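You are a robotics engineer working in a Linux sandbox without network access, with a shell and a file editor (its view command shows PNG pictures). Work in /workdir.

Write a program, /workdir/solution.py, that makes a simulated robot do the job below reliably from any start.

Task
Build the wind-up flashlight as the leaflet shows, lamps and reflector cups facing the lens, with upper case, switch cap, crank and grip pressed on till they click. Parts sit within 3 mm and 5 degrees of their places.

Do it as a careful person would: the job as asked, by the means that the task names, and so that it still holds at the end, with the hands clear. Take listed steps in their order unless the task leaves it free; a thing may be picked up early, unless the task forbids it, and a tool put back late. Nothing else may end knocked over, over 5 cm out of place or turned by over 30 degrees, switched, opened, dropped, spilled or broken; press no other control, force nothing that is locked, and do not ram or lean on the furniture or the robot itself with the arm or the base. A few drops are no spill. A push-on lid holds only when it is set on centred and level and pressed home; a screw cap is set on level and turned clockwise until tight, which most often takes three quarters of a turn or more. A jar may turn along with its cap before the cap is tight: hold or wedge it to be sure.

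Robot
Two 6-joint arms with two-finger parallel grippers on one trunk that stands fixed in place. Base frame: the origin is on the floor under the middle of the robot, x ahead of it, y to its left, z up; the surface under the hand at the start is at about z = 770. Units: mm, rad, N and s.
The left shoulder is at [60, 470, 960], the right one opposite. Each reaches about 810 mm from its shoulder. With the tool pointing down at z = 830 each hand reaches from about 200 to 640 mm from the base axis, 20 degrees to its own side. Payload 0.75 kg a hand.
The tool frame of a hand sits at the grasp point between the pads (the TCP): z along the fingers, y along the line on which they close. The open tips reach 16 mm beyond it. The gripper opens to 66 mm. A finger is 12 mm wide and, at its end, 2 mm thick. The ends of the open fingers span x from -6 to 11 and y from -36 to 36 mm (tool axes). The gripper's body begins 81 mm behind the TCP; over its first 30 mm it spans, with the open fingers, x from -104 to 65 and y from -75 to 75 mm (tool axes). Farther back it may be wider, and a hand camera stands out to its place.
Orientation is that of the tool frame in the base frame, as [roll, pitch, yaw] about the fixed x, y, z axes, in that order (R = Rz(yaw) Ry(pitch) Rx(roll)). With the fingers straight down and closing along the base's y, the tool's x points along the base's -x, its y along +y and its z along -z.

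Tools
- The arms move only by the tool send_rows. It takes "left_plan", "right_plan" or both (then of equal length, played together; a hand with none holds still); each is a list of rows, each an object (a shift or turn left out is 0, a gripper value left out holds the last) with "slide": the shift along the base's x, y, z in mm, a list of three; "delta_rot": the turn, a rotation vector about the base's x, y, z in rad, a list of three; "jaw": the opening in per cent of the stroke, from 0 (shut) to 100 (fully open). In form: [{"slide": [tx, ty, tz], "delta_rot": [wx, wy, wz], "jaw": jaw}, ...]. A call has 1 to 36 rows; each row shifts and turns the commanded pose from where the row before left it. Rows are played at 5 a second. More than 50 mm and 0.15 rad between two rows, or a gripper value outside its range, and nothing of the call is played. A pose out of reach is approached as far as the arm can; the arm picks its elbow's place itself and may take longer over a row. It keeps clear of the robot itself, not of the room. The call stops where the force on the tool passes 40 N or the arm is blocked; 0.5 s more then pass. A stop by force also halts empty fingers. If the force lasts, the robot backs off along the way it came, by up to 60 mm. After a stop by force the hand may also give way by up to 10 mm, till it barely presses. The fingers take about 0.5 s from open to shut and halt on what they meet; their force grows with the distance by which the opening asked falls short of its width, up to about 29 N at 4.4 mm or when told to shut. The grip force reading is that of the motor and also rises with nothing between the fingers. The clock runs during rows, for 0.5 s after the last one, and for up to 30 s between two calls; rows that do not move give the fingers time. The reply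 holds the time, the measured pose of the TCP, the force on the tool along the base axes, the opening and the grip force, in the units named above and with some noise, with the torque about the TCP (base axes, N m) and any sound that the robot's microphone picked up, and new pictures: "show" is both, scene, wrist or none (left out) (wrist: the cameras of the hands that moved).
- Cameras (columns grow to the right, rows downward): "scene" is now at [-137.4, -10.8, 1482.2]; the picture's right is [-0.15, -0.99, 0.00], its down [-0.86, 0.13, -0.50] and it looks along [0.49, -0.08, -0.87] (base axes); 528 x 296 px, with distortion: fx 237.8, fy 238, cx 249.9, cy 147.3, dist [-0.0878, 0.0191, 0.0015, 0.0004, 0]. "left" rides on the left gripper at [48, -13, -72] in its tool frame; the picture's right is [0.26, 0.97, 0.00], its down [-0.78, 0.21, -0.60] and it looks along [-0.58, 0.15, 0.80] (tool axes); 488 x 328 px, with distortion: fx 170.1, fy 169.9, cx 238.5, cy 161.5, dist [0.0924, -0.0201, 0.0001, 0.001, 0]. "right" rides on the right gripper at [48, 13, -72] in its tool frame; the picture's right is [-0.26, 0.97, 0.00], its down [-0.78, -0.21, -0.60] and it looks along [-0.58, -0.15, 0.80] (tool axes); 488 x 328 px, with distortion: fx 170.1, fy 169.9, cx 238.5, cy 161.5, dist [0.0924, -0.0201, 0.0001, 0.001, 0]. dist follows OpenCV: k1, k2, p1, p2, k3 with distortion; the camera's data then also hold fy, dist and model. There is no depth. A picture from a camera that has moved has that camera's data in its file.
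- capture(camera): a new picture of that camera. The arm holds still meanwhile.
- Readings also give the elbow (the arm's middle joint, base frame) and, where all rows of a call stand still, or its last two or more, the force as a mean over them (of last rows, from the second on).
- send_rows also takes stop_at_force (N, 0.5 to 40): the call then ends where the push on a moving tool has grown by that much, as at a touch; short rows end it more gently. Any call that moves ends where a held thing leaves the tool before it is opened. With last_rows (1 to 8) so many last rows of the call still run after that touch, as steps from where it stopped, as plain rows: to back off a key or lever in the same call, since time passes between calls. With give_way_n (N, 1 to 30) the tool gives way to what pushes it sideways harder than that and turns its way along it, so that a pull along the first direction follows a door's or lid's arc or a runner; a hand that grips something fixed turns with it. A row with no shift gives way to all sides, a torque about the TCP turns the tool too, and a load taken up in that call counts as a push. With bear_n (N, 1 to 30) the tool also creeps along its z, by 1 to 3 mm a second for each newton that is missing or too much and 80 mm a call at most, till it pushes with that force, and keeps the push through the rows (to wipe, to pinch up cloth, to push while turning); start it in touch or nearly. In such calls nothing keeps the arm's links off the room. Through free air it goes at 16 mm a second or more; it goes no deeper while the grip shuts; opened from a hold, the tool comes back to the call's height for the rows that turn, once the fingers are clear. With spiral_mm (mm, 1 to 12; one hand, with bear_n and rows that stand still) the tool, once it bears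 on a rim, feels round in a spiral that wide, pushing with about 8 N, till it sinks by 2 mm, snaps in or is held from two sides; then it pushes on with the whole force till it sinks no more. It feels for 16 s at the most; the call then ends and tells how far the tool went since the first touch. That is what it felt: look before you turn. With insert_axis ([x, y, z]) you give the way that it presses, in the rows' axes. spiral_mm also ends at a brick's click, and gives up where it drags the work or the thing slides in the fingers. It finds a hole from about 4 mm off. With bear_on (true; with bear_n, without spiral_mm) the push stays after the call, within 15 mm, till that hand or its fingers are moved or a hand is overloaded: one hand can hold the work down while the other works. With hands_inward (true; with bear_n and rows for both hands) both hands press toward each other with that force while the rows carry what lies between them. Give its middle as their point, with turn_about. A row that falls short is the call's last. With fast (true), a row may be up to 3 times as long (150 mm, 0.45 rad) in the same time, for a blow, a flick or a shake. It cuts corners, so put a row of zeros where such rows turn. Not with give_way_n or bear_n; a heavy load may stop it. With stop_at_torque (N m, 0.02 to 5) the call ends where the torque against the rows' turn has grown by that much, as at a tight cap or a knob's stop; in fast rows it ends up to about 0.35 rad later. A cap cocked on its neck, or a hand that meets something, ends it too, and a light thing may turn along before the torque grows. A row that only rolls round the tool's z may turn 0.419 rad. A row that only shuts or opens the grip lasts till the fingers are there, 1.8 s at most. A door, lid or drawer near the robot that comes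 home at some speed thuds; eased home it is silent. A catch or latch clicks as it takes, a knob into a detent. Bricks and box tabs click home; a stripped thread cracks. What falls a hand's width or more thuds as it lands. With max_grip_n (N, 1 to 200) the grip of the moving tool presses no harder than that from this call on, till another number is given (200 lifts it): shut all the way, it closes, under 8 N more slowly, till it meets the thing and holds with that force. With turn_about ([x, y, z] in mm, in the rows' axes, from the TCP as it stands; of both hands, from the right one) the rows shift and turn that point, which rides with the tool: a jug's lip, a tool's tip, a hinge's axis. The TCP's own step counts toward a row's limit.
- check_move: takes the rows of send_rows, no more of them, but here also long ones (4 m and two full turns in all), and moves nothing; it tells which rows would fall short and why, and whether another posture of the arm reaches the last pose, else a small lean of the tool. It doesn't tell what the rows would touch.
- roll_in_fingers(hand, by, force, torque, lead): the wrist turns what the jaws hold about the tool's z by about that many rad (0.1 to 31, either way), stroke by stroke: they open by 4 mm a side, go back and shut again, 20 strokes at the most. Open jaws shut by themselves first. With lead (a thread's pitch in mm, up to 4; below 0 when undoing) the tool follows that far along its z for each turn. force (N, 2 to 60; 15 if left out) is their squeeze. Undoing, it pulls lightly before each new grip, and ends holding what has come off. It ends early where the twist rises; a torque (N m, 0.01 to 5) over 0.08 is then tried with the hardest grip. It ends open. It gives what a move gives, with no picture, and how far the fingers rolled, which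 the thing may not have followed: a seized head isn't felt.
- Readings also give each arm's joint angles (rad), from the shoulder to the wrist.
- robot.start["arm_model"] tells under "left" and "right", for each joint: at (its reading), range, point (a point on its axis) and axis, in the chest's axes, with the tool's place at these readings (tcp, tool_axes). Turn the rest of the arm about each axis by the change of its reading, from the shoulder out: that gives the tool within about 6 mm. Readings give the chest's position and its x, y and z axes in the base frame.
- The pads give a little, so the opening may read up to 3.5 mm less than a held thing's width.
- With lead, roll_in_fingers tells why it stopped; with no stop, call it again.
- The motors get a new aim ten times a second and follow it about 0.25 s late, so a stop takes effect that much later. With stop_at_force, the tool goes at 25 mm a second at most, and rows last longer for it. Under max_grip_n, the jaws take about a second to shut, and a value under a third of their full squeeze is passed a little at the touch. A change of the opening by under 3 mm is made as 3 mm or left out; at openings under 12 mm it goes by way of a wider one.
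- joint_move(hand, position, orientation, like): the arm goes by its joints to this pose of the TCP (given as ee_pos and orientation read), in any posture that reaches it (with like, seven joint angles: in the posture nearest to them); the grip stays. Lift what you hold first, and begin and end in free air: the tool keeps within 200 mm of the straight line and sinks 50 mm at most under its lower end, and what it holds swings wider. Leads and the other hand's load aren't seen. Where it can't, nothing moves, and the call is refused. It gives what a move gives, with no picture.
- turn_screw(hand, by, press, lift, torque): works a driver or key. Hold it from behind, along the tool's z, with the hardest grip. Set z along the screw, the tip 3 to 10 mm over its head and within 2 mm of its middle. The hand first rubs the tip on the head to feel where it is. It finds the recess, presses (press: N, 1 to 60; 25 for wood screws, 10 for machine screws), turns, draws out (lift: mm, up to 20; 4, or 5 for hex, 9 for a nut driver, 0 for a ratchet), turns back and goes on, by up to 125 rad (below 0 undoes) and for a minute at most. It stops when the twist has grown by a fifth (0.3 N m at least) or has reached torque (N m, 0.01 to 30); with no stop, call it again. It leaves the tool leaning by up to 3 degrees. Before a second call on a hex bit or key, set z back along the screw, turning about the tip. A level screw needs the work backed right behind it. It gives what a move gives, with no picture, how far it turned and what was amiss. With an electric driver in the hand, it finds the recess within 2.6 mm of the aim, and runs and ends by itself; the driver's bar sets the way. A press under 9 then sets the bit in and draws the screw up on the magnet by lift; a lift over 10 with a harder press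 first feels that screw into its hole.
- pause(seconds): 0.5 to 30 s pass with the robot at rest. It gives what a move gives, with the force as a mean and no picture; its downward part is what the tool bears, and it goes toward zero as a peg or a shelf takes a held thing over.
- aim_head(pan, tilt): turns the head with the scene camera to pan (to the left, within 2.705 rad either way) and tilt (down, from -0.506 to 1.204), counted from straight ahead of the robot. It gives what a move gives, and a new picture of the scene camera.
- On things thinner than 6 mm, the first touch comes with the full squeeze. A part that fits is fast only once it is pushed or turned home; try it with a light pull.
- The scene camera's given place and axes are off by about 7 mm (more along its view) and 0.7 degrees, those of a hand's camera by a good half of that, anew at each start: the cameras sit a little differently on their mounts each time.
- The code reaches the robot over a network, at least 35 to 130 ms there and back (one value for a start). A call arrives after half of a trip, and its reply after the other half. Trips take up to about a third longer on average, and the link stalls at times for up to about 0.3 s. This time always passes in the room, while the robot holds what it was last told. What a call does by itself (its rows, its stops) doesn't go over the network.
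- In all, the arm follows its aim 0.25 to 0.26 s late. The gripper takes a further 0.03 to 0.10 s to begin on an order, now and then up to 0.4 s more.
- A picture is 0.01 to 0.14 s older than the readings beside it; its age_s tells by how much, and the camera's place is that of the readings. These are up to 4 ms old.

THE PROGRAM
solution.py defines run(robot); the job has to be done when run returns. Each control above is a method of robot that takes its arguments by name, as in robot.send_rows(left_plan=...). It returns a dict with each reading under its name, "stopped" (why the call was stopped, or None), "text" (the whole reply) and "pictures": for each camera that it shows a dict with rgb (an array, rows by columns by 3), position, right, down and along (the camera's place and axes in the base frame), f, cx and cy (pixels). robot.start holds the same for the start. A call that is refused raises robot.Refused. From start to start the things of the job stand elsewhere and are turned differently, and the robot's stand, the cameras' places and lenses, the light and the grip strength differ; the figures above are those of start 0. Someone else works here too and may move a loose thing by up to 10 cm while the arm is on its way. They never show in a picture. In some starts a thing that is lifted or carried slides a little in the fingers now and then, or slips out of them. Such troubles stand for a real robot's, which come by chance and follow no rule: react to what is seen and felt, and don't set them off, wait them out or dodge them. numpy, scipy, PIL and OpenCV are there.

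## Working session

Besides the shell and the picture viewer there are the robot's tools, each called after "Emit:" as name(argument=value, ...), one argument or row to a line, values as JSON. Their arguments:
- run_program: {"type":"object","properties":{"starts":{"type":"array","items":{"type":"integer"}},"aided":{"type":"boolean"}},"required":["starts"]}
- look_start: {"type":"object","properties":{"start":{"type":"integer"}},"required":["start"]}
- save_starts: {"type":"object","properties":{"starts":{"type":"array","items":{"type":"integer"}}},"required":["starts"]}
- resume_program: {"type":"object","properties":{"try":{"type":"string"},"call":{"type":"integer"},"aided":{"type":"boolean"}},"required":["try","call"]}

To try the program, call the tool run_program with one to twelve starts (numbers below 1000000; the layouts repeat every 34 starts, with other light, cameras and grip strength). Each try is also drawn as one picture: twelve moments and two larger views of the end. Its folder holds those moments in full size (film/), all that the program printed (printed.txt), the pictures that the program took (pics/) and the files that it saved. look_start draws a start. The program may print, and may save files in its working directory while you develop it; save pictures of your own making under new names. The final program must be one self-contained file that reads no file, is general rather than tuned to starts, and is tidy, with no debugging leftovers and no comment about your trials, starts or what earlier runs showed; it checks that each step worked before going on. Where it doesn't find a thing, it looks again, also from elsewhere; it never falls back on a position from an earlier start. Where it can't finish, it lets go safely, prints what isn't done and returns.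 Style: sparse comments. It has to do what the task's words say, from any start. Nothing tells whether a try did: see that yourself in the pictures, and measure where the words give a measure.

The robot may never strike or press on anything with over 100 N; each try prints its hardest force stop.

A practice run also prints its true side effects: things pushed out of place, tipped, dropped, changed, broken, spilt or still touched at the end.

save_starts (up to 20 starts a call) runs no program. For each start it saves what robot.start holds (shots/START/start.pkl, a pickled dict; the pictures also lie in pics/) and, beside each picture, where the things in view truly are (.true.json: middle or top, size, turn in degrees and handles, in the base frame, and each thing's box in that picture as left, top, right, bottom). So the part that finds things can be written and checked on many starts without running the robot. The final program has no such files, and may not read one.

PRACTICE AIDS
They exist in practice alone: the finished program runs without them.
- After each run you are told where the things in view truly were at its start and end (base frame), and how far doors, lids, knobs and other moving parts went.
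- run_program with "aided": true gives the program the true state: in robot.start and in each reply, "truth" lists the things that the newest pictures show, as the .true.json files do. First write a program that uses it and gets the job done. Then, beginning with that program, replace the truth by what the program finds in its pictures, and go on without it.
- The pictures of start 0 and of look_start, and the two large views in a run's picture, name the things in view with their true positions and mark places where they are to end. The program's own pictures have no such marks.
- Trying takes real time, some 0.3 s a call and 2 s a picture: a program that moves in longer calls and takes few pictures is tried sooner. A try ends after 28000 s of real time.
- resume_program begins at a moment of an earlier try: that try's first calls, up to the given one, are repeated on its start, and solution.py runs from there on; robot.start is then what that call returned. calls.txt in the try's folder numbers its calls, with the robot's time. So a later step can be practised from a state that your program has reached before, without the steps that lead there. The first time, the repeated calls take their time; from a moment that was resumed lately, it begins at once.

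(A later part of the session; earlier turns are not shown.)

```bash
cd /workdir && cat src/d_models.py src/h_search.py
```

```text
# ---------------------------------------------------------------- the hand and the bench

def fingers(width, flare=0):
    sections = [(16, -4.4, 5.3, 0, 1.5), (-6, -12.4, 9.4, 2.2, 11.9), (-40, -24.9, 17.5, 5.6, 23.1 + flare / 3),
                (-44, -25, 24, 6, 25 + flare / 3), (-70, -25, 27, 8, 28 + flare)]
    return [dict(stuff=FINGER, corners=np.array([[s[1 + i], side * (width / 2 + s[3 + j]), s[0]]
                                                 for s in pair for j in (0, 1) for i in (0, 1)]))
            for pair in zip(sections, sections[1:]) for side in (-1, 1)]


def skin(pieces, step):
    """Points all over the faces of blocks."""
    points = []
    for a, b, c, d in np.array([p['corners'] for p in pieces])[:, BLOCK_FACES].reshape(-1, 4, 3):
        u, v = (np.linspace(0, 1, int(max(norm(e), norm(f)) / step) + 2) for e, f in ((b - a, c - d), (d - a, c - b)))
        u, v = (w.reshape(-1, 1) for w in np.meshgrid(u, v))
        points.append((a + u * (b - a)) * (1 - v) + (d + u * (c - d)) * v)
    return np.unique(np.vstack(points).round(1), axis=0)


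def ribs(piece, step):
    """Points along the four long edges of a finger's piece."""
    low, high = piece['corners'].reshape(2, 4, 3)
    return np.linspace(low, high, int(norm(high[0] - low[0]) / step) + 2).reshape(-1, 3)


FINGER_PIECES = fingers(0, 12)[1::2]
TIPS = np.vstack([skin(FINGER_PIECES[:1], 4.0), skin(FINGER_PIECES[1:], 18.0), ribs(FINGER_PIECES[0], 2.0), ribs(FINGER_PIECES[1], 3.0)])
BODY = skin([box((-30, 40), (-66, 66), (-78, -112), VOID), box((36, 65), (-27, 27), (-72, -112), VOID),
             box((-111, 0), (-24, 24), (-98, -152), VOID), box((-35, 35), (-35, 35), (-112, -230), VOID)], 32.0)


def finger_points(width):
    one = TIPS + [0, width / 2, 0]
    return np.vstack([one, one * [1, -1, 1]])


# The bench has its origin under the middle of the lower case, on the mat; x points to the lens.
MAT_X, MAT_Y, MAT_THICK, TABLE_EDGE, TABLE_Z = (-279.5, 279.5), (-170, 49.5), 9.0, -190.0, 770.0
FLOOR, WALL = 3.5, 19.7
POSTS = [(-32, 17.1, 24.2), (-8, 21.8, 28.7), (18.1, 26.3, 33.1)]
HOLDERS = 135, 195


def lower_case():
    pieces = [box((-75, 75), (-28, 28), (0, FLOOR), ORANGE), box((-75, -72), (-28, 28), (0, WALL), ORANGE),
              rod(14.2, (FLOOR, 8.3), ORANGE, (-52, 0), 12.4)]
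    for s in (-1, 1):
        pieces += [box((-75, 75), (s * 28, s * 25), (0, WALL), ORANGE), rod(9.5, (FLOOR, 8.3), ORANGE, (34.1, s * 15.2), 7.9)]
        pieces += [box(x, (s * 20.7, s * 27), (FLOOR, 17.6), ORANGE) for x in ((46.3, 48.3), (52.3, 54.3), (67.3, 69.2), (73.2, 75))]
    for x, shoulder_z, top in POSTS:
        pieces += [rod(3.5, (FLOOR, shoulder_z), ORANGE, (x, 0)), rod(1.3, (shoulder_z, top), STEEL, (x, 0))]
    return pieces


def fixtures():
    pieces = [box(MAT_X, MAT_Y, (-MAT_THICK, 0), MAT), box((138.5, 146.5), (-122, -98), (0, 7.8), WOOD)]
    for s in (-1, 1):
        pieces += [box((s * 75.9, s * 83.8), (-36.8, 36.8), (0, 6.3), WOOD)]
        pieces += [box((s * 20, s * 83.8), (t * 28.9, t * 36.8), (0, 6.3), WOOD) for t in (-1, 1)]
        pieces += [box((x + s * 1.9, x + s * 7), (-20, 20), (0, 8.5), WOOD) for x in HOLDERS]
    return pieces


FIXTURES, BENCH = Shape(fixtures(), 3.0), Shape(fixtures() + lower_case(), 3.0)
TABLE_TOP = Shape([box((-900, 900), (-300, 600), (-40, -MAT_THICK), TABLE)], 1000)
I4 = np.eye(4)
BATTERY_BOX = Shape([box((-48, 48), (-38, 38), (-MAT_THICK, 35), VOID)], 1000)
KEEP_OUT = [(BATTERY_BOX, frame(rot(EZ * 9 * DEG), (205, 138, 0))), (BATTERY_BOX, frame(rot(EZ * -5 * DEG), (350, 122, 0))),
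            (Shape([box((-535, -376), (-178, -102), (-MAT_THICK, 48), VOID)], 1000), I4)]


# ---------------------------------------------------------------- the parts

def hold(at, width, cost=0.0, across=EY, pitch=(-60, 60), depth=3):
    """A family of grasps round a point: the fingers close along across and come in at any pitch about it."""
    poses = []
    for a in np.arange(pitch[0], pitch[1] + 1, 7.5) * DEG:
        z = rot(unit(across) * a) @ -(EY if across[2] else EZ)
        for y in unit(across), -unit(across):
            R = np.c_[np.cross(y, z), y, z]
            poses.append((frame(R, at - R @ (PAD - EZ * depth)), width, cost))
    return poses


class Kind:
    """A sort of part, with its origin under its middle as built and x toward the lens.

    entry: how far above its seat it begins to engage; give: how far its seat yields to a push;
    aside: how far toward the lens it keeps on the way down, to pass its neighbour; nose: where it fits most tightly;
    ups: what points up when it rests on a flat top; flips: axes of half turns that make no difference;
    wrong: the axis of a half turn that looks much the same but is wrong; plain: the support of a sure fit."""

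    def __init__(self, colour, pieces, holds, entry, ups, spins=False, flips=(), wrong=None, clicks=False,
                 give=0.0, aside=0.0, nose=0.0):
        self.colour, self.entry, self.spins, self.wrong, self.clicks, self.give = colour, entry, spins, wrong, clicks, give
        self.shape, self.ups, self.aside, self.nose = Shape(pieces, 1.5), unit(ups), aside * EX, nose * EX
        self.plain = {MIRROR: 0.32, STEEL: 0.21, GREY: 0.24, WHITE: 0.26, GLASS: 0.33, BLACK: 0.18}.get(colour, 0.15)
        low, high = self.shape.points.min(0), self.shape.points.max(0)
        self.middle, self.size = (low + high) / 2, high - low
        self.radius = np.linalg.norm(self.shape.points - self.middle, axis=1).max()
        self.top = EZ * (100 - self.shape.cast(np.array([0, 2.0, 100]), -EZ[None])[0][0])
        flips = [I4] + [self.half_turn(axis) for axis in flips]
        self.turns = np.array([F @ turn(EZ * a) for F in flips for a in np.arange(0, 360, 10 if spins else 360) * DEG])
        holds = [h for h in sum(holds, []) if self.shape.distance(apply(h[0], finger_points(h[1] + 3))).min() > 1.2]
        self.grasps, self.widths, self.costs = (np.array([h[k] for h in holds]) for k in range(3))

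    def half_turn(self, axis):
        return shift(*self.middle) @ turn(axis * np.pi) @ shift(*-self.middle)


def gear(colour, radius, hub, height):
    pieces = [rod(radius, (0, 3.3), colour, bore=1.6), rod(hub, (3.3, height), colour, bore=1.6 * (colour != RED))]
    holds = [hold((0, 0, z), 2 * hub, cost) for z, cost in ((min(height - 4.5, 13), 0), (height - 2, 0.7))]
    holds.append(hold((0, 0, 1.6), 2 * radius, 3, pitch=(-180, 175)))
    return Kind(colour, pieces, holds, 7.5, [EZ, -EZ, (3.3 - height, 0, hub - radius)], spins=True, aside=2.5)


def plate(colour, half, pieces, **more):
    holds = [hold((0, 0, z), 48, cost, pitch=(-90, 90)) for z, cost in ((25, 0.6), (28, 1.0))]
    holds += [hold((0, y, z), 2 * half, cost + abs(y) / 30, EX, (-67.5, 67.5)) for y in (-14, 0, 14) for z, cost in ((24, 0), (28, 0.5))]
    holds += [hold((0, 0, 15.5), 31, 1.0, EZ, ANY)] + [hold((0, 0, 15.5), 48, 1.2, pitch=(a, a + 60)) for a in (-120, 60)]
    for a in np.array([37.5, 45, 60, 90]) if half < 3 else []:
        holds += [hold((s * (4.85 * np.cos(a * DEG) - 0.9), 0, 24), 48, 1.5, pitch=(s * a, s * a), depth=0) for s in (-1, 1)]
    pieces = [box((-half, half), (-24, 24), (0, 31), colour)] + pieces
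    return Kind(colour, pieces, holds, 16.5, [EZ, EX, -EX, EY], **more)


def peg(colour, pieces, width, length, heights, entry, **more):
    holds = [hold((0, 0, z), width, cost, pitch=pitch) for z, cost, pitch in heights]
    holds.append(hold((0, 0, length / 2), length, 1.5, EZ, (0, 0)))
    return Kind(colour, pieces, holds, entry, [EZ, EX, -EZ], spins=True, **more)


PAD = np.array([0.45, 0, 16])
LAMPS, SIDEWAYS = (-15, 0, 15), np.c_[EY, EZ, EX]
ABOVE, BELOW, ANY = (-90, 90), (90, 270), (-180, 175)
DYNAMO = Kind(STEEL, [rod(12, (0, 13), STEEL), rod(4.3, (13, 24), BRASS)],
              [hold((0, 0, 10), 24, 0, pitch=ANY), hold((0, 0, 12), 24, 0.6), hold((0, 0, 18.5), 8.6, 0.5), hold((0, 0, 21), 8.6, 1)],
              5.1, [EZ, EX], spins=True)
CELL = peg(GREEN, [rod(7.5, (0, 21), GREEN)], 15, 21, [(15, 0, ABOVE), (17.5, 0.4, ABOVE), (20, 1.2, ABOVE)], 5.1, flips=[EY])
BOARD = plate(GREEN, 1.5, [box((1.5, 1.7), (y - 3.3, y + 3.3), (12.2, 18.8), YELLOW) for y in LAMPS], flips=[EX], wrong=EZ)
LENS = plate(GLASS, 1.5, [], flips=[EX, EY, EZ], aside=3)
REFLECTOR = plate(MIRROR, 6, [rod(r, (s * 6, s * 6.05), HOLE, (y, 15.5), axes=SIDEWAYS)
                             for y in LAMPS for s, r in ((-1, 2.9), (1, 7))], flips=[EX], wrong=EZ, aside=3)
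LOWER_CASE = Kind(ORANGE, lower_case(), [], 0, [EZ])
UPPER_CASE = Kind(BLACK, [box((-75, 75), (-28, 28), (16.2, 19.2), BLACK), box((-75, -72), (-28, 28), (0, 18.2), BLACK),
                          rod(6.25, (19.2, 19.25), HOLE, (18, 0)), rod(2, (19.2, 25.5), STEEL, (52, 0))]
                  + [box((-75, 75), (s * 28, s * 25), (0, 18.2), BLACK) for s in (-1, 1)],
                  [hold((x, 0, 11), 56, ((x - 25) / 30) ** 2) for x in (-30, -10, 10, 25, 40)], 16, [EZ, -EZ],
                  wrong=EZ, clicks=True, nose=50)
UPPER_BULK = Shape([box((-75, 75), (-28, 28), (0, 19.2), VOID)], 1000)
CAP = peg(CYAN, [rod(7, (0, 9), CYAN), rod(2.8, (-0.05, 0), HOLE)], 14, 9,
          [(5.5, 0, ABOVE), (7.5, 0.4, ABOVE), (9, 1.5, ABOVE), (3.5, 0, BELOW), (1.5, 0.4, BELOW)], 6.2, wrong=EX, clicks=True)
GRIP = peg(BLACK, [rod(7.3, (0, 15.7), BLACK), rod(5.8, (15.7, 18), BLACK)], 14.6, 18,
           [(9.5, 0, ANY), (12, 0.3, ABOVE), (14.5, 1.5, ABOVE), (4, 1.5, BELOW)], 8.6, wrong=EX, clicks=True, give=3.0)
CRANK = Kind(GREY, [rod(8.8, (0, 14.4), GREY, bore=4.9), rod(8.8, (12.4, 14.4), GREY),
                    box((-57.6, -6), (-4.3, 4.3), (7.8, 13.4), GREY), rod(2, (13.4, 22), STEEL, (-52.5, 0))],
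             [hold((0, 0, 9), 17.6, abs(a) / 60, rot(EZ * a * DEG) @ EY, ANY) for a in (-35, -18, 0, 18, 35)]
             + [hold((-52.5, 0.4 * s, 18.6), 4, 2, EX, sorted((45 * s, 53 * s)), 0) for s in (-1, 1)]
             + [hold((0, 0, 1), 17.6, 2, EX, BELOW), hold((-20, 0, 10.6), 5.6, 0.3, EZ, ANY)],
             9, [(0.16, 0, 1), (0.078, 1, 0), (0.078, -1, 0), (-0.127, 0, -1)], clicks=True)

# The leaflet's steps: each part, and its place on the part that bears it. The crank's weight tips the drive gear
# on its pin, so its arm is set over the switch cap, which keeps that tilt under 5 degrees.
STEPS = [('dynamo', DYNAMO, 'lower case', shift(-52, 0, FLOOR)),
         ('first cell', CELL, 'lower case', shift(34.1, 15.2, FLOOR)),
         ('second cell', CELL, 'lower case', shift(34.1, -15.2, FLOOR)),
         ('small gear', gear(WHITE, 15.8, 5.8, 18), 'lower case', shift(-32, 0, 17.1)),
         ('middle gear', gear(YELLOW, 17.8, 5.8, 14), 'lower case', shift(-8, 0, 21.8)),
         ('drive gear', gear(RED, 19.6, 4.5, 25.5), 'lower case', shift(18.1, 0, 26.3)),
         ('lamp board', BOARD, 'lower case', shift(50.3, 0, FLOOR)),
         ('reflector', REFLECTOR, 'lower case', shift(60.8, 0, FLOOR)),
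         ('lens', LENS, 'lower case', shift(71.25, 0, FLOOR)),
         ('upper case', UPPER_CASE, 'lower case', shift(0, 0, 20)),
         ('switch cap', CAP, 'upper case', shift(52, 0, 19.3)),
         ('crank', CRANK, 'drive gear', shift(0, 0, 17) @ turn(EZ * np.pi)),
         ('grip', GRIP, 'crank', shift(-52.5, 0, 13.7))]
EASIEST_TO_TELL = ['upper case', 'drive gear', 'middle gear', 'first cell', 'second cell', 'switch cap', 'small gear',
                   'lamp board', 'crank', 'grip', 'dynamo', 'lens', 'reflector']


# ---------------------------------------------------------------- finding things

def bench_in(picture):
    """The bench's pose in the base frame from a picture of the head camera, or None."""
    gains = white_balance(picture)
    if gains is None:
        return None
    view, top = View(picture, gains), TABLE_Z + MAT_THICK
    blue = cv2.morphologyEx((view.like(MAT) > 0.4).astype(np.uint8), cv2.MORPH_OPEN, np.ones((3, 3)))
    count, labels, stats, _ = cv2.connectedComponentsWithStats(blue)
    if count < 2:
        return None
    large = 1 + np.flatnonzero(stats[1:, 4] > 0.15 * stats[1:, 4].max())
    hull = cv2.convexHull(np.argwhere(np.isin(labels, large))[:, ::-1])
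    orange = (view.like(ORANGE) > 0.4) * cv2.fillConvexPoly(np.zeros_like(blue), hull, 1)
    count, _, stats, centres = cv2.connectedComponentsWithStats(orange)
    middle, size, yaw = cv2.minAreaRect(view.on_plane(hull[:, 0], top)[:, :2].astype(np.float32))
    if count < 2 or not 400 < max(size) < 700:
        return None
    case = view.on_plane(centres[1 + stats[1:, 4].argmax()], top + 10)[:2]
    yaw = (yaw + 90 * (size[1] > size[0])) * DEG
    if (case - middle) @ [-np.sin(yaw), np.cos(yaw)] < 0:
        yaw += np.pi
    rough = frame(rot(EZ * yaw), (*case, top))
    T = hunt([view], BENCH, rough, spread([12, 12, 6], [0.7, 0.7, 3]), [(TABLE_TOP, rough)], 8).T
    return frame(rot(EZ * heading(T)), (*T[:2, 3], top))


def mat_edge(xy):
    """The distance from a place to the mat's nearest edge, the way out across that edge, and the point on it."""
    inside = np.array([xy[0] - MAT_X[0], MAT_X[1] - xy[0], xy[1] - MAT_Y[0], MAT_Y[1] - xy[1]])
    out = (-EX, EX, -EY, EY)[inside.argmin()]
    return abs(inside.min()), out, xy + out * inside.min()


def set_down(kind, R, xy):
    """The pose in which a part, turned by R and with its middle over xy, touches the ground."""
    T = frame(R, np.r_[xy[:2], 0] - R @ kind.middle)
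    X = apply(T, kind.shape.points)
    return shift(z=(ground(X) - X[:, 2]).max()) @ T


def headings(kind, up, step):
    yaws = [0] if kind.spins and abs(up[2]) > 0.99 else np.arange(0, 2 * np.pi - 0.01, step)
    return [rot(EZ * yaw) @ align(up, EZ) for yaw in yaws]


def lies_flat(kind, T):
    return np.ptp(ground(apply(T, kind.shape.points))) == 0


def rest_info(kind, T):
    """What is known of a resting part beforehand: one that straddles the mat's edge may lean."""
    flat = lies_flat(kind, T)
    return about(spread([6, 6, 0.8 if flat else 3], [1, 1, 12] if flat else [9, 9, 12]), T[:3, :3] @ kind.middle)


def nearest_views(views, point, count):
    """The views that show a point best, from directions that differ."""
    def seen(v):
        uv = v.see(point + np.array([[0, 0, 0], [12, 0, 0], [-12, 0, 0], [0, 12, 0], [0, -12, 0]]))
        return v.shows(uv).all() and not (cast(v.bodies, v.rays(uv))[0] < norm(point - v.pose[:3, 3]) - 15).any()
    left, chosen = [v for v in views if seen(v)], []
    while left and len(chosen) < count:
        def cost(v):
            way = v.pose[:3, 3] - point
            return norm(way) * (1 + sum(np.exp(-angle(way, c.pose[:3, 3] - point) / 0.25) for c in chosen))
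        chosen.append(min(left, key=cost))
        left.remove(chosen[-1])
    return chosen


def convinces(kind, fit, least):
    """Whether a fit shows a loose part; a wrong fit of the upper case still meets many of its long edges."""
    return fit.support > least * (0.26 if kind is UPPER_CASE else kind.plain) and fit.count > 2.5 * kind.radius


def merit(fit):
    return (fit.support - 0.08) * fit.count ** 0.6


def intrudes(kind, T, others, depth=1.4):
    """Whether a part at T would take up the room of another body."""
    own = kind.shape.points[::len(kind.shape.points) // 40]
    for shape, S in others:
        if shape is BENCH or shape is not TABLE_TOP and norm(S[:3, 3] - T[:3, 3]) < 90 + 2 * kind.radius:
            theirs = apply(inv(T) @ S, shape.points)
            theirs = theirs[(np.abs(theirs - kind.middle) < kind.size / 2).all(1)]
            solid = UPPER_BULK if shape is UPPER_CASE.shape else shape
            if solid.distance(apply(inv(S) @ T, own)).min() < -depth or (kind.shape.distance(theirs) < -depth - 1.5).any():
                return True
    return False


def locate(kind, views, centre, others, radius=0.0, keep=8):
    """The best fit of a part that rests somewhere round centre, tried in all its ways of resting."""
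    distance, out, edge = mat_edge(centre)
    tilts = [0] + ([12, 24, 36] if kind.spins else [14]) * int(distance < kind.radius + radius)
    guesses = []
    for up in kind.ups:
        for R in headings(kind, up, 2 * np.pi / max(24, int(kind.radius * 1.2))):
            for tilt in tilts if kind.spins and up[2] > 0.99 else tilts[:2]:
                tilted = rot(np.cross(EZ, out) * tilt * DEG) @ R
                places = [centre] if len(tilts) == 1 else [edge + out * kind.radius * k for k in ((0.4,) if tilt else (-1, 1))]
                for T in (set_down(kind, tilted, place) for place in places):
                    guesses.append((0, shift(*(centre - apply(T, kind.middle))[:2]) @ T))
    wide = radius + 5 + 0.35 * kind.radius
    for view, reach, count in zip(views, (wide, 4, 3), (6 * keep, 2 * keep, keep)):
        slid = []
        for total, T in guesses:
            outline, middle = Outline(view, kind.shape, T), apply(T, kind.middle)
            if len(outline.uv) < 9:
                slid.append((total, T))
                continue
            pixels = reach * view.f / norm(middle - view.pose[:3, 3])
            for score, d in slide(outline, pixels, max(1.2, pixels / 14), 2 if reach == wide else 1):
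                S = set_down(kind, T[:3, :3], view.on_plane(view.see(middle) + d, middle[2])) if reach == wide else T
                slid.append((total + score * outline.border.sum() ** 0.3, S))
        slid.sort(key=lambda g: -g[0])
        guesses = list(islice((g for g in slid if reach != wide or not intrudes(kind, g[1], others)), count)) or slid[:count]
    fits = [Fit(views, kind.shape, T, rest_info(kind, T), others, (4, 3, 2, 1.5)) for _, T in guesses[:keep]]
    return polish(kind, views, max(fits, key=merit), others)


def about_middle(kind, T, x):
    return nudge(T @ shift(*kind.middle), x) @ shift(*-kind.middle)


def polish(kind, views, best, others, tries=10):
    """Shakes a fit out of a nearby false minimum."""
    random = np.random.default_rng(0)
    for _ in range(tries):
        tilt = 0 if lies_flat(kind, best.T) else 0.1
        T = about_middle(kind, best.T, random.normal(size=6) * [1.5, 1.5, 0, tilt, tilt, 3 / kind.radius])
        T = set_down(kind, T[:3, :3], apply(T, kind.middle))
        best = max(best, Fit(views, kind.shape, T, rest_info(kind, T), others, (3, 2, 1.5, 1.5)), key=merit)
    return best


def conviction(fit):
    """A fit's support, weighed by how well the holes and lamps show where it puts them."""
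    if not fit.outlines:
        return 1e-6
    marked = np.concatenate([np.isin([o.inner, o.outer], (HOLE, YELLOW)).any(0) for o in fit.outlines])
    return fit.support * (fit.hits[marked].mean() / 0.12 if marked.sum() > 20 else 1) + 1e-6


def right_way_round(kind, views, T, others, odds):
    """The likelier of the fits of a resting part as it seems to lie and turned round, and the log odds for it."""
    fits = [polish(kind, views, Fit(views, kind.shape, S, rest_info(kind, S), others, (3, 2, 1.5)), others, 4)
            for S in (T, T @ kind.half_turn(kind.wrong))]
    odds += np.log(conviction(fits[0]) / conviction(fits[1]))
    return fits[int(odds < 0)], abs(odds)


class Overview:
    """A level just over the ground as many views show it, and how odd each place of it looks that no known body hides."""
    STEP = 2.0
    x, y = np.meshgrid(np.arange(-366, 366, STEP), np.arange(-196, 96, STEP))
    CELLS = np.dstack([x, y, ground(np.dstack([x, y]))])

    def __init__(self, views, bodies, height=0.0):
        on_mat = self.CELLS[..., 2] == 0
        tones, weights = map(np.array, zip(*[self.laid_flat(view, bodies, height) for view in views]))
        seen = np.minimum(weights.sum(0) / 0.1, 1)
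        weights /= weights.sum(0) + 1e-6
        order = np.argsort(tones, 0)
        below = np.cumsum(np.take_along_axis(np.broadcast_to(weights[..., None], tones.shape), order, 0), 0) < 0.5
        self.tones = np.take_along_axis(np.take_along_axis(tones, order, 0), below[:-1].sum(0)[None], 0)[0]
        colour = self.tones[..., 1:].copy()
        mat, table = np.array(LOOKS[MAT][:2]), np.array(LOOKS[TABLE][:2])
        mixed = colour - table - np.clip((colour - table) @ (mat - table) / norm(mat - table) ** 2, 0, 1.1)[..., None] * (mat - table)
        band = 9 + 2 * int(height / 4)
        border = cv2.morphologyEx(on_mat.astype(np.uint8), cv2.MORPH_GRADIENT, np.ones((band, band))) > 0
        for area, plain in (on_mat, mat), (~on_mat, table):
            colour[area] -= plain + self.blur(np.clip(colour - plain, -0.06, 0.06), 25, (area & ~border) * seen)[area]
        colour[border] = mixed[border]
        tint = (self.blur(colour, 2, seen) ** 2).sum(-1) / np.where(on_mat | border, 0.12, 0.07) ** 2
        light = tones[..., 0]
        detail = sum(w * np.minimum(np.abs(v - self.blur(v, 4, w > 0)) / 0.25, 1) for v, w in zip(light, weights))
        detail = self.blur(detail, 3, ~border * (self.y > TABLE_EDGE + 7) * seen)
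        self.odd = np.clip(tint / (1 + tint) + 2 * np.maximum(detail - 0.15, 0), 0, 1) * seen * (self.y > TABLE_EDGE + 1)

    def blur(self, image, mm, weight):
        weight = np.float32(weight).reshape(weight.shape + (1,) * (image.ndim - 2))
        total, count = (cv2.GaussianBlur(np.float32(a), (0, 0), mm / self.STEP) for a in (image * weight, weight))
        return total / (count.reshape(weight.shape) + 1e-5)

    def laid_flat(self, view, bodies, height):
        free, to_cam = view.inside.astype(np.uint8), inv(view.pose)
        for shape, T in view.bodies + [(shape, to_cam @ T) for shape, T in bodies + [(BENCH, I4)]]:
            for piece in shape.pieces:
                P = apply(T, corners_of(piece))
                if piece['stuff'] != MAT and P[:, 2].min() > 1:
                    cv2.fillConvexPoly(free, cv2.convexHull(np.clip(view.pixel(P), -5000, 5000).astype(np.int32)), 0)
        X = self.CELLS + height * EZ
        P = apply(to_cam, X)
        uv, far = view.pixel(P).astype(np.float32), np.linalg.norm(P, axis=-1)
        weight = (200 / np.maximum(far, 150)) ** 4 * (view.pose[2, 3] - X[..., 2]) / far * (P[..., 2] > 20)
        weight *= np.where(ground(view.on_plane(uv, 0)) == self.CELLS[..., 2], 1, 0.02 + (height > 0))
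        weight *= cv2.remap(cv2.erode(free, np.ones((7, 7))), uv, None, cv2.INTER_NEAREST)
        return cv2.remap(view.tones, uv, None, cv2.INTER_LINEAR), weight.astype(np.float32)

    def blobs(self):
        """Masks of the odd places, with how odd they are at least."""
        blobs, taken = [], np.zeros(self.odd.shape, bool)
        for level in 0.8, 0.55:
            solid = (self.odd > level).astype(np.uint8)
            solid -= cv2.morphologyEx(solid, cv2.MORPH_OPEN, np.ones((1, 65))) * (self.CELLS[..., 2] < 0)
            thick = cv2.morphologyEx(solid, cv2.MORPH_OPEN, cv2.getStructuringElement(cv2.MORPH_ELLIPSE, (5, 5)))
            solid = cv2.morphologyEx(thick, cv2.MORPH_CLOSE, np.ones((7, 7)))
            count, labels = cv2.connectedComponents(solid)
            blobs += [(labels == k, level) for k in range(1, count) if taken[labels == k].mean() < 0.6]
            taken |= solid > 0
        return blobs

    def spots(self, kind):
        """Odd places, each with a cost for how little its size and colour suit a kind."""
        colour, (small, middle, large) = likeness(self.tones, kind.colour), np.sort(kind.size)
        for mask, level in self.blobs():
            whole, own = self.CELLS[mask], self.CELLS[mask & (colour > 0.3)]
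            for cells in [whole] + [own] * (8 < len(own) < 0.6 * len(whole)):
                centre, size, _ = cv2.minAreaRect(np.float32(cells[:, :2]))
                area = len(cells) * self.STEP ** 2
                cost = (np.log((max(size) + self.STEP) / (large + 5)) / 0.35) ** 2
                cost += (np.log(area / np.clip(area, 0.8 * small * large, 1.5 * middle * large + 200)) / 0.5) ** 2
                cost += 10 * (0.8 - level) + 3 * (centre[1] < MAT_Y[0]) + 5 * (centre[1] > 82) + 1.5 * (cells is own)
                yield cost - 2 * np.log(0.03 + colour[mask].sum() / len(cells)), np.r_[centre, whole[:, 2].max() + small / 2]


def candidates(kind, views, bodies):
    """The places where the views may show a part of this kind, the likeliest first."""
    heights = [0] + [30] * (kind.colour in (MIRROR, GLASS))
    spots = []
    for cost, spot in sorted((s for h in heights for s in Overview(views, bodies, h).spots(kind)), key=lambda s: s[0]):
        if cost < 16 and all(norm(spot - other) > 10 for other in spots):
            spots.append(spot)
    return spots


def find(kind, views, bodies):
    """The best fit of a kind among its likeliest places, or None."""
    best, worth = None, 0.9 * kind.plain
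    for rank, spot in enumerate(candidates(kind, views, bodies)[:4]):
        nearest = nearest_views(views, spot, 3)
        if nearest and worth < 1.4 * kind.plain:
            fit = locate(kind, nearest, spot, [(BENCH, I4), (TABLE_TOP, I4)] + bodies, 12)
            if convinces(kind, fit, worth / 0.9 ** rank / kind.plain) and not intrudes(kind, fit.T, bodies):
                best, worth = fit, fit.support * 0.9 ** rank
    return best
```

```bash
cd /workdir && sed -n 1,380p src/i_job.py
```

```text
# ---------------------------------------------------------------- keeping track of the bench

class Missing(Exception):
    """Something that cannot be found; the job ends."""


class Part:
    """felt: the hand has just left it where it is thought to be; odds: the log odds that it is that way round;
    dislike: extra costs of grasps already tried."""

    def __init__(self, name, kind, host=None, place=I4):
        self.name, self.kind, self.host, self.place = name, kind, host, place
        self.pose, self.built, self.snapped, self.felt, self.odds = None, False, False, False, 0.0
        self.dislike = np.zeros((2, len(kind.grasps)))

    @property
    def centre(self):
        return apply(self.pose, self.kind.middle)

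    @property
    def seat(self):
        T = self.host.pose @ self.place
        return frame(self.place[:3, :3], T[:3, 3]) if self.host.kind.spins else T

    def misplacement(self):
        """How far the part is beside its seat and above it, and by how many degrees it is turned."""
        D = inv(self.seat) @ self.pose @ self.kind.turns
        off, axes = apply(D[0], self.kind.middle) - self.kind.middle, [2] if self.kind.spins else [0, 1, 2]
        return norm(off[:2]), off[2], np.arccos(np.clip(D[:, axes, axes].min(1).max(), -1, 1)) / DEG

    def sits(self, leniency=1.0):
        """The pictures tell the tilt of a small part only roughly, but one that is perched on its seat is well off."""
        beside, above, turned = self.misplacement()
        return np.hypot(beside, above) < 2.3 * leniency and turned < (3.5 + 70 / self.kind.radius) * leniency

    def is_engaged(self):
        beside, above, turned = self.misplacement()
        return beside < 5 and above < self.kind.entry - 1 and turned < 16

    def is_on_case(self):
        return self.pose is not None and (np.abs(self.centre[:2]) < [78, 30]).all()


def kit():
    """The parts by name, as far as the leaflet and the fixtures tell where they are."""
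    parts = {'lower case': Part('lower case', LOWER_CASE)}
    for name, kind, host, place in STEPS:
        parts[name] = Part(name, kind, parts[host], place)
    for name, x in zip(('lower case', 'lamp board', 'lens'), (0, *HOLDERS)):
        parts[name].pose = shift(x)
    return parts


# Where each arm looks on its side of the bench, and from which direction.
SURVEY = [(30, -30, (0, -0.5, 1)), (20, 0, (0.7, 0, 1)), (60, 0, (-0.4, -0.5, 1)), (60, -130, (0.3, 0.3, 1)),
          (200, -130, (0, -0.3, 1)), (310, -110, (-0.3, 0, 1)), (290, 20, (0, -0.4, 1)), (230, 65, (-0.2, -0.3, 1)),
          (150, 30, (0.4, -0.3, 1))]


class Workshop:
    """The robot at its bench: it keeps track of the arms, the cameras and the parts."""

    def __init__(self, robot):
        self.robot, self.kit = robot, kit()
        self.arms = [Arm(robot, name) for name in ('left', 'right')]
        self.parts = [self.kit[step[0]] for step in STEPS]
        self.active, self.views, self.strays, self.random = None, [], [], np.random.default_rng(0)

    def bodies(self, *but):
        return [(p.kind.shape, p.pose) for p in self.parts if p.pose is not None and p not in but]

    def scenery(self, *but):
        return [(FIXTURES if self.kit['lower case'] in but else BENCH, I4), (TABLE_TOP, I4)] + self.bodies(*but)

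    def terrain(self, *but):
        return Terrain([(BENCH, I4)] + self.bodies(*but) + self.strays)

    def go(self, arm, T, jaw, terrain, load=np.zeros((0, 3)), spare=0):
        points = np.vstack([finger_points(max(arm.width, jaw or 0))[::7], BODY, load])
        for _ in range(2):
            arm.travel(T, lambda S: terrain.lift(shift(z=-spare) @ S, points) if terrain else 0, jaw)
            if norm(gap(T, arm.pose) * [1, 1, 1, 200, 200, 200]) < 30:
                return
        raise Trouble(f'the {arm.name} arm does not get there')

    def park(self, arm):
        T = arm.calibration.room @ frame(DOWN, (300, -430 * arm.side, 1000))
        self.go(arm, T, 66, self.terrain() if arm.calibration.room is not I4 else None)

    def use(self, arm):
        if self.active not in (None, arm):
            self.park(self.active)
        self.active = arm

    def find_bench(self):
        for arm in self.arms:
            self.park(arm)
        for pan, tilt in (0, 1.0), (0, 0.85), (0.25, 0.95), (-0.25, 0.95):
            bench = bench_in(self.robot.aim_head(pan=pan, tilt=tilt)['pictures']['scene'])
            if bench is not None:
                for arm in self.arms:
                    arm.calibration.room = inv(bench)
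                return
        raise Missing('the lower case was not found')

    def loosen(self, mm):
        for arm in self.arms:
            arm.calibration.loosen(mm)

    def place_view(self, arm, shot, tries=2, learn=True, held=()):
        """The view of a shot, placed by the bench that it shows, and how well that fits; it also calibrates the arm."""
        origin = np.zeros(3)
        T, doubt = arm.calibration.expect(shot[1], origin)
        view = arm.view(*shot)
        view.bodies += [(shape, inv(arm.mount) @ H) for shape, H in held]
        others = self.scenery()[1:]
        fit = hunt([view], BENCH, I4, inv(doubt), others, tries)
        if learn and fit.score < 0.35:
            pushed = np.diag([1, 1, 0, 0, 0, MAT_LEVER ** -2]) * 7 ** 2
            wide = hunt([view], BENCH, I4, inv(doubt + pushed), others, 8)
            if wide.score > max(1.2 * fit.score + 0.03, 0.27):
                fit = wide
                self.loosen(7)
        if fit.score > 0.15:
            view.pose = inv(fit.T) @ view.pose
            if learn:
                arm.calibration.learn(shot[1], origin, inv(fit.T) @ T, inv(fit.info))
        return view, fit.score

    def look(self, arm, held=()):
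        return self.place_view(arm, arm.shot(), held=held)[0]

    def survey_shots(self, arm, vary=0.0):
        self.use(arm)
        terrain, shots, mirror = self.terrain(), [], np.array([arm.side, 1, 1])
        for x, y, wish in SURVEY:
            target, wish = np.array([[x, y, 0], wish]) * mirror + self.random.normal(size=(2, 3)) * [[20, 20, 0], [0.3, 0.3, 0]] * vary
            T = lookout(arm, terrain, target, 205, wish, 60)[0]
            if T is not None:
                with suppress(Trouble):
                    self.go(arm, T, 66, terrain, spare=45)
                    shots.append(arm.shot())
        return shots

    def calibrate(self, arm):
        """Surveys the arm's side of the bench and learns the arm's errors from it; returns the views."""
        blank = arm.calibration
        for vary in 0, 1, 1:
            shots, results = self.survey_shots(arm, vary), []
            arm.find_fingers(shots)
            for first in range(3):
                arm.calibration = deepcopy(blank)
                order = shots[first:3] + shots[:first] + shots[3:]
                scores = [self.place_view(arm, shot, (32, 12, 8, 4)[min(k, 3)])[1] for k, shot in enumerate(order)]
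                results.append((np.mean(scores[:4]), arm.calibration))
                if results[-1][0] > 0.36:
                    break
            score, arm.calibration = max(results, key=lambda r: r[0])
            if score > 0.2:
                return [self.place_view(arm, shot, learn=False)[0] for shot in shots]
            arm.calibration = blank
        raise Missing(f'the {arm.name} camera does not find the bench')

    def survey(self):
        return [self.place_view(arm, shot)[0] for arm in self.arms for shot in self.survey_shots(arm, 1)]

    def take_stock(self, views):
        """Checks where the loose parts are thought to be, and looks for those that are not there."""
        loose = [self.kit[name] for name in EASIEST_TO_TELL if not self.kit[name].built]
        for part in loose:
            nearest = [] if part.pose is None else nearest_views(views, part.centre, 3)
            if nearest and self.fit(part, nearest, 2, 3).support < 0.55 * part.kind.plain:
                part.pose = None
        for part in loose:
            if part.pose is None:
                fit = find(part.kind, views, self.bodies())
                part.pose = fit and fit.T

    def close_views(self, centre, bearings=(0, 100, -100, 180, 50, -50), distance=140):
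        """Three views of a place from different sides."""
        terrain, views, eyes = self.terrain(), [], []
        first = self.active if abs(centre[0]) < 80 else self.arms[int(centre[0] > 0)]
        for arm in sorted(self.arms, key=lambda arm: arm is not first):
            home = unit((apply(arm.calibration.room, shoulder(arm.side)) - centre) * [1, 1, 0])
            for bearing in bearings:
                T = lookout(arm, terrain, centre, distance, rot(EZ * bearing * DEG) @ home * 0.75 + EZ, 25)[0]
                if T is None or any(norm((T @ arm.mount)[:3, 3] - eye) < 40 for eye in eyes):
                    continue
                self.use(arm)
                eyes.append((T @ arm.mount)[:3, 3])
                with suppress(Trouble):
                    self.go(arm, T, 66, terrain)
                    views.append(self.look(arm))
                if len(views) == 3:
                    break
            if len(views) > 1:
                self.views = views
                return views
        raise Trouble('the place cannot be seen')

    def more_views(self, centre):
        with suppress(Trouble):
            return self.close_views(centre, (50, -50, 140, -140, 0), 112)
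        return []

    def is_free(self, kind, T):
        """Looks whether anything unknown lies where a part is to be put down, and keeps that in mind."""
        known = len(self.strays)
        with suppress(Trouble):
            for mask, _ in Overview(self.close_views(apply(T, kind.middle)), self.bodies()).blobs():
                cells = Overview.CELLS[mask]
                if (np.abs(apply(inv(T), cells) - kind.middle) < kind.size / 2 + 10).all(1).any():
                    self.strays.append((Shape([box(*zip(cells.min(0), cells.max(0) + 25 * EZ), VOID)], 1000), I4))
        return len(self.strays) == known

    def fit(self, part, views, mm, degrees, tries=1):
        """A fit of a part near where it is thought to be."""
        info = about(spread(mm, degrees), part.pose[:3, :3] @ part.kind.middle)
        return hunt(views, part.kind.shape, part.pose, info, self.scenery(part), tries)

    def refit_host(self, part, views):
        """The case is loose in its jig and takes along what is built into it; the crank has play of its own."""
        lower, upper, crank = (self.kit[name] for name in ('lower case', 'upper case', 'crank'))
        case = upper if upper.snapped else lower
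        level = frame(rot(EZ * heading(case.pose)), (*case.pose[:2, 3], case.place[2, 3]))
        fit = hunt(views, case.kind.shape, level, spread([0.6, 0.6, 0.25], [0.3, 0.3, 0.6]), self.scenery(case))
        if fit.support > 0.4 * case.kind.plain:
            moved = fit.T @ inv(case.pose)
            for other in self.kit.values():
                if other.built or other in (lower, case):
                    other.pose = moved @ other.pose
        if part.host is crank:
            fit = hunt(views, CRANK.shape, crank.pose, spread([0.6, 0.6, 0.4], [1.5, 1.5, 4]), self.scenery(crank), 4)
            if fit.support > 0.4 * CRANK.plain:
                crank.pose = fit.T

    def track(self, part, views, least=0.5):
        """Fits a part that is on the case; whether it shows."""
        self.refit_host(part, views)
        plain = part.kind.plain
        best, fit = self.fit(part, views, [0.8, 0.8, 1.5], 2.5, 2), self.fit(part, views, [3, 3, 4], 10, 16)
        if fit.support > max(1.25 * best.support + 0.02, 0.55 * plain):
            best = fit
        if best.support < 0.62 * plain and not part.built and not part.snapped:
            fit = self.fit(part, views, [8, 5, 6], 25, 96)
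            others = [(BENCH, I4)] + self.bodies(*(p for p in self.parts if not p.built))
            if fit.support > max(1.5 * best.support, 0.55 * plain) and not intrudes(part.kind, fit.T, others, 2.5):
                best = fit
        if best.support > least * plain:
            part.pose = best.T
        return best.support > least * plain

    def inspect(self, part, centre, least=1.0):
        """Looks at a place from near by; whether the part rests there."""
        kind, views = part.kind, self.close_views(centre)
        rivals = [p for p in self.parts if not p.built and p.pose is not None and norm(p.centre - centre) < 12]
        others = self.scenery(part, *rivals)
        fit, stayed = locate(kind, views, centre, others, 4), False
        if part.pose is not None:
            fit = max(fit, polish(kind, views, self.fit(part, views, [2, 2, 1], 3), others, 3), key=merit)
            stayed = part.felt and norm(apply(fit.T, kind.middle) - part.centre) < 6
        doubted = [p for p in self.parts if not p.built and p.kind is not UPPER_CASE]
        if not convinces(kind, fit, 0.6 if stayed else least) or intrudes(kind, fit.T, self.bodies(part, *doubted)):
            return False
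        if kind.wrong is not None:
            T, end = fit.T, kind.wrong[::-1]
            odds = part.odds * np.round(end @ T[:3, :3].T @ part.pose[:3, :3] @ end) if stayed else 0.0
            fit, part.odds = right_way_round(kind, views, T, others, odds)
            if part.odds < 0.14:
                fit, part.odds = right_way_round(kind, views + self.more_views(apply(T, kind.middle)), T, others, odds)
        for rival in rivals:
            rival.pose = None
        part.pose = fit.T
        return True

    def seek(self, part):
        """Finds a part, looking ever more widely; someone may have moved it."""
        if part.is_on_case():
            views = self.close_views(part.centre)
            if self.track(part, views) or self.track(part, views + self.more_views(part.centre), 0.28 if part.felt else 0.45):
                return
        if part.pose is not None:
            if self.inspect(part, part.centre):
                return
            part.pose, part.felt = None, False
            fit = find(part.kind, self.views, self.bodies())
            if fit and self.inspect(part, apply(fit.T, part.kind.middle)):
                return
        for least in 1.0, 0.85, 0.75:
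            views, tried = self.survey(), []
            self.take_stock(views)
            spots = [] if part.pose is None else [part.centre]
            spots += candidates(part.kind, views, self.bodies(part))[:3]
            spots += candidates(part.kind, views, self.bodies(*(p for p in self.parts if not p.built)))[:4]
            del views
            for spot in spots:
                if all(norm(spot - other) > 12 for other in tried):
                    tried.append(spot)
                    if self.inspect(part, spot, least):
                        return
                    part.pose = None
        raise Missing(f'the {part.name} was not found')


# ---------------------------------------------------------------- handling the parts

class Builder(Workshop):
    """held: the part in the active hand, its pose there and the width by which it is held."""
    held = None

    def hover(self, arm, T, tolerance=0.9):
        """Goes straight to a pose and sees to it that the tool is turned as asked."""
        arm.line(T)
        for _ in range(3):
            if norm(gap(T, arm.pose)[3:]) > tolerance * DEG:
                arm.line(T)

    def holds(self, arm):
        return max(0.7, self.held[2] - 4.5) < arm.width < self.held[2] + 2.2

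    def check_hold(self, arm):
        if not self.holds(arm):
            raise Trouble(f'the {self.held[0].name} is not in the fingers as it should be')

    def grasp(self, arm, part, G, width, graze=0):
        """Brings the fingers round a part by sight and shuts them."""
        kind, play = part.kind, TIGHT_PLAY if graze else PICK_PLAY
        overlap = np.clip(apply(part.pose, kind.shape.points)[:, 2].max() - apply(part.pose @ G, PAD)[2], 4, 12)
        self.use(arm)
        self.go(arm, shift(z=overlap + 26) @ part.pose @ G, np.clip(width + play, 4 + play, 66), self.terrain())
        for mm in 0.8, 0.4:
            fit = self.fit(part, [self.look(arm)], [mm, mm, 0.3], [1, 1, 0.5 + mm])
            if fit.count > 25 and fit.support < 0.35 * kind.plain:
                raise Trouble(f'the {part.name} is no longer there')
            part.pose = fit.T
            if mm > 0.5:
                self.hover(arm, shift(z=overlap + 9) @ part.pose @ G)
        goal = apply(part.pose @ G, PAD)
        arm.settle(PAD, goal + EZ * (overlap + 2), 0.8, 4)
        to_ground = np.ptp(apply(part.pose, kind.shape.points)[:, 2]) < 6
        if arm.lower(PAD, goal, -2.5 if to_ground else 0.8) > 2.5 + 0.6 * graze:
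            raise Trouble('the fingers are blocked')
        arm.ease()
        arm.settle(PAD, np.r_[goal[:2], apply(arm.pose, PAD)[2]] if to_ground else goal, 0.5, 3)
        miss = gap(inv(arm.pose) @ part.pose @ G @ shift(*PAD), shift(*PAD))
        arm.grip(0)
        self.held = part, nudge(shift(*PAD), miss * [1, 0, 1, 0, 1, 0]) @ shift(*-PAD) @ inv(G), width
        self.check_hold(arm)

    def convey(self, arm, T):
        part, H, _ = self.held
        self.go(arm, T, None, self.terrain(), apply(H, part.kind.shape.points[::5]))

    def hand_view(self, arm):
        part, H, _ = self.held
        view = self.look(arm, [(part.kind.shape, H)])
        view.bodies.pop()
        view.pose = arm.pose @ arm.mount
        return view

    def fit_held(self, arm, view, H, wide=False):
        """A fit of the held part near the pose H in the hand, and its weight as evidence."""
        part, tool = self.held[0], arm.pose
        mm, degrees, tries = ([3, 0.4, 3], [1.5, 10, 3], 16) if wide else ([0.5, 0.25, 0.4], [0.7, 1.7, 0.7], 1)
        info = about(spread(mm, degrees, tool[:3, :3]), tool[:3, :3] @ (PAD - H[:3, 3]))
        fit = hunt([view], part.kind.shape, tool @ H, info, self.scenery(part), tries)
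        return inv(tool) @ fit.T, (fit.support - 0.02 * wide) * fit.count ** 0.6

    def confirms(self, arm, H, rival):
        """Whether the held part also seems to sit at H rather than at a rival pose against another background."""
        start = arm.pose
        places = np.array([shift(x, y, 25) @ start for x, y in ((0, -50), (-45, -25), (45, -25), (-50, 0), (50, 0), (0, 0))])
        self.convey(arm, places[(strain(arm, places) + 0.5 * np.arange(len(places))).argmin()])
        view = self.hand_view(arm)
        weights = [self.fit_held(arm, view, S)[1] for S in (H, rival)]
        self.convey(arm, shift(z=14) @ start)
        self.hover(arm, start, 0.7)
        return weights[0] > 1.25 * weights[1]
```

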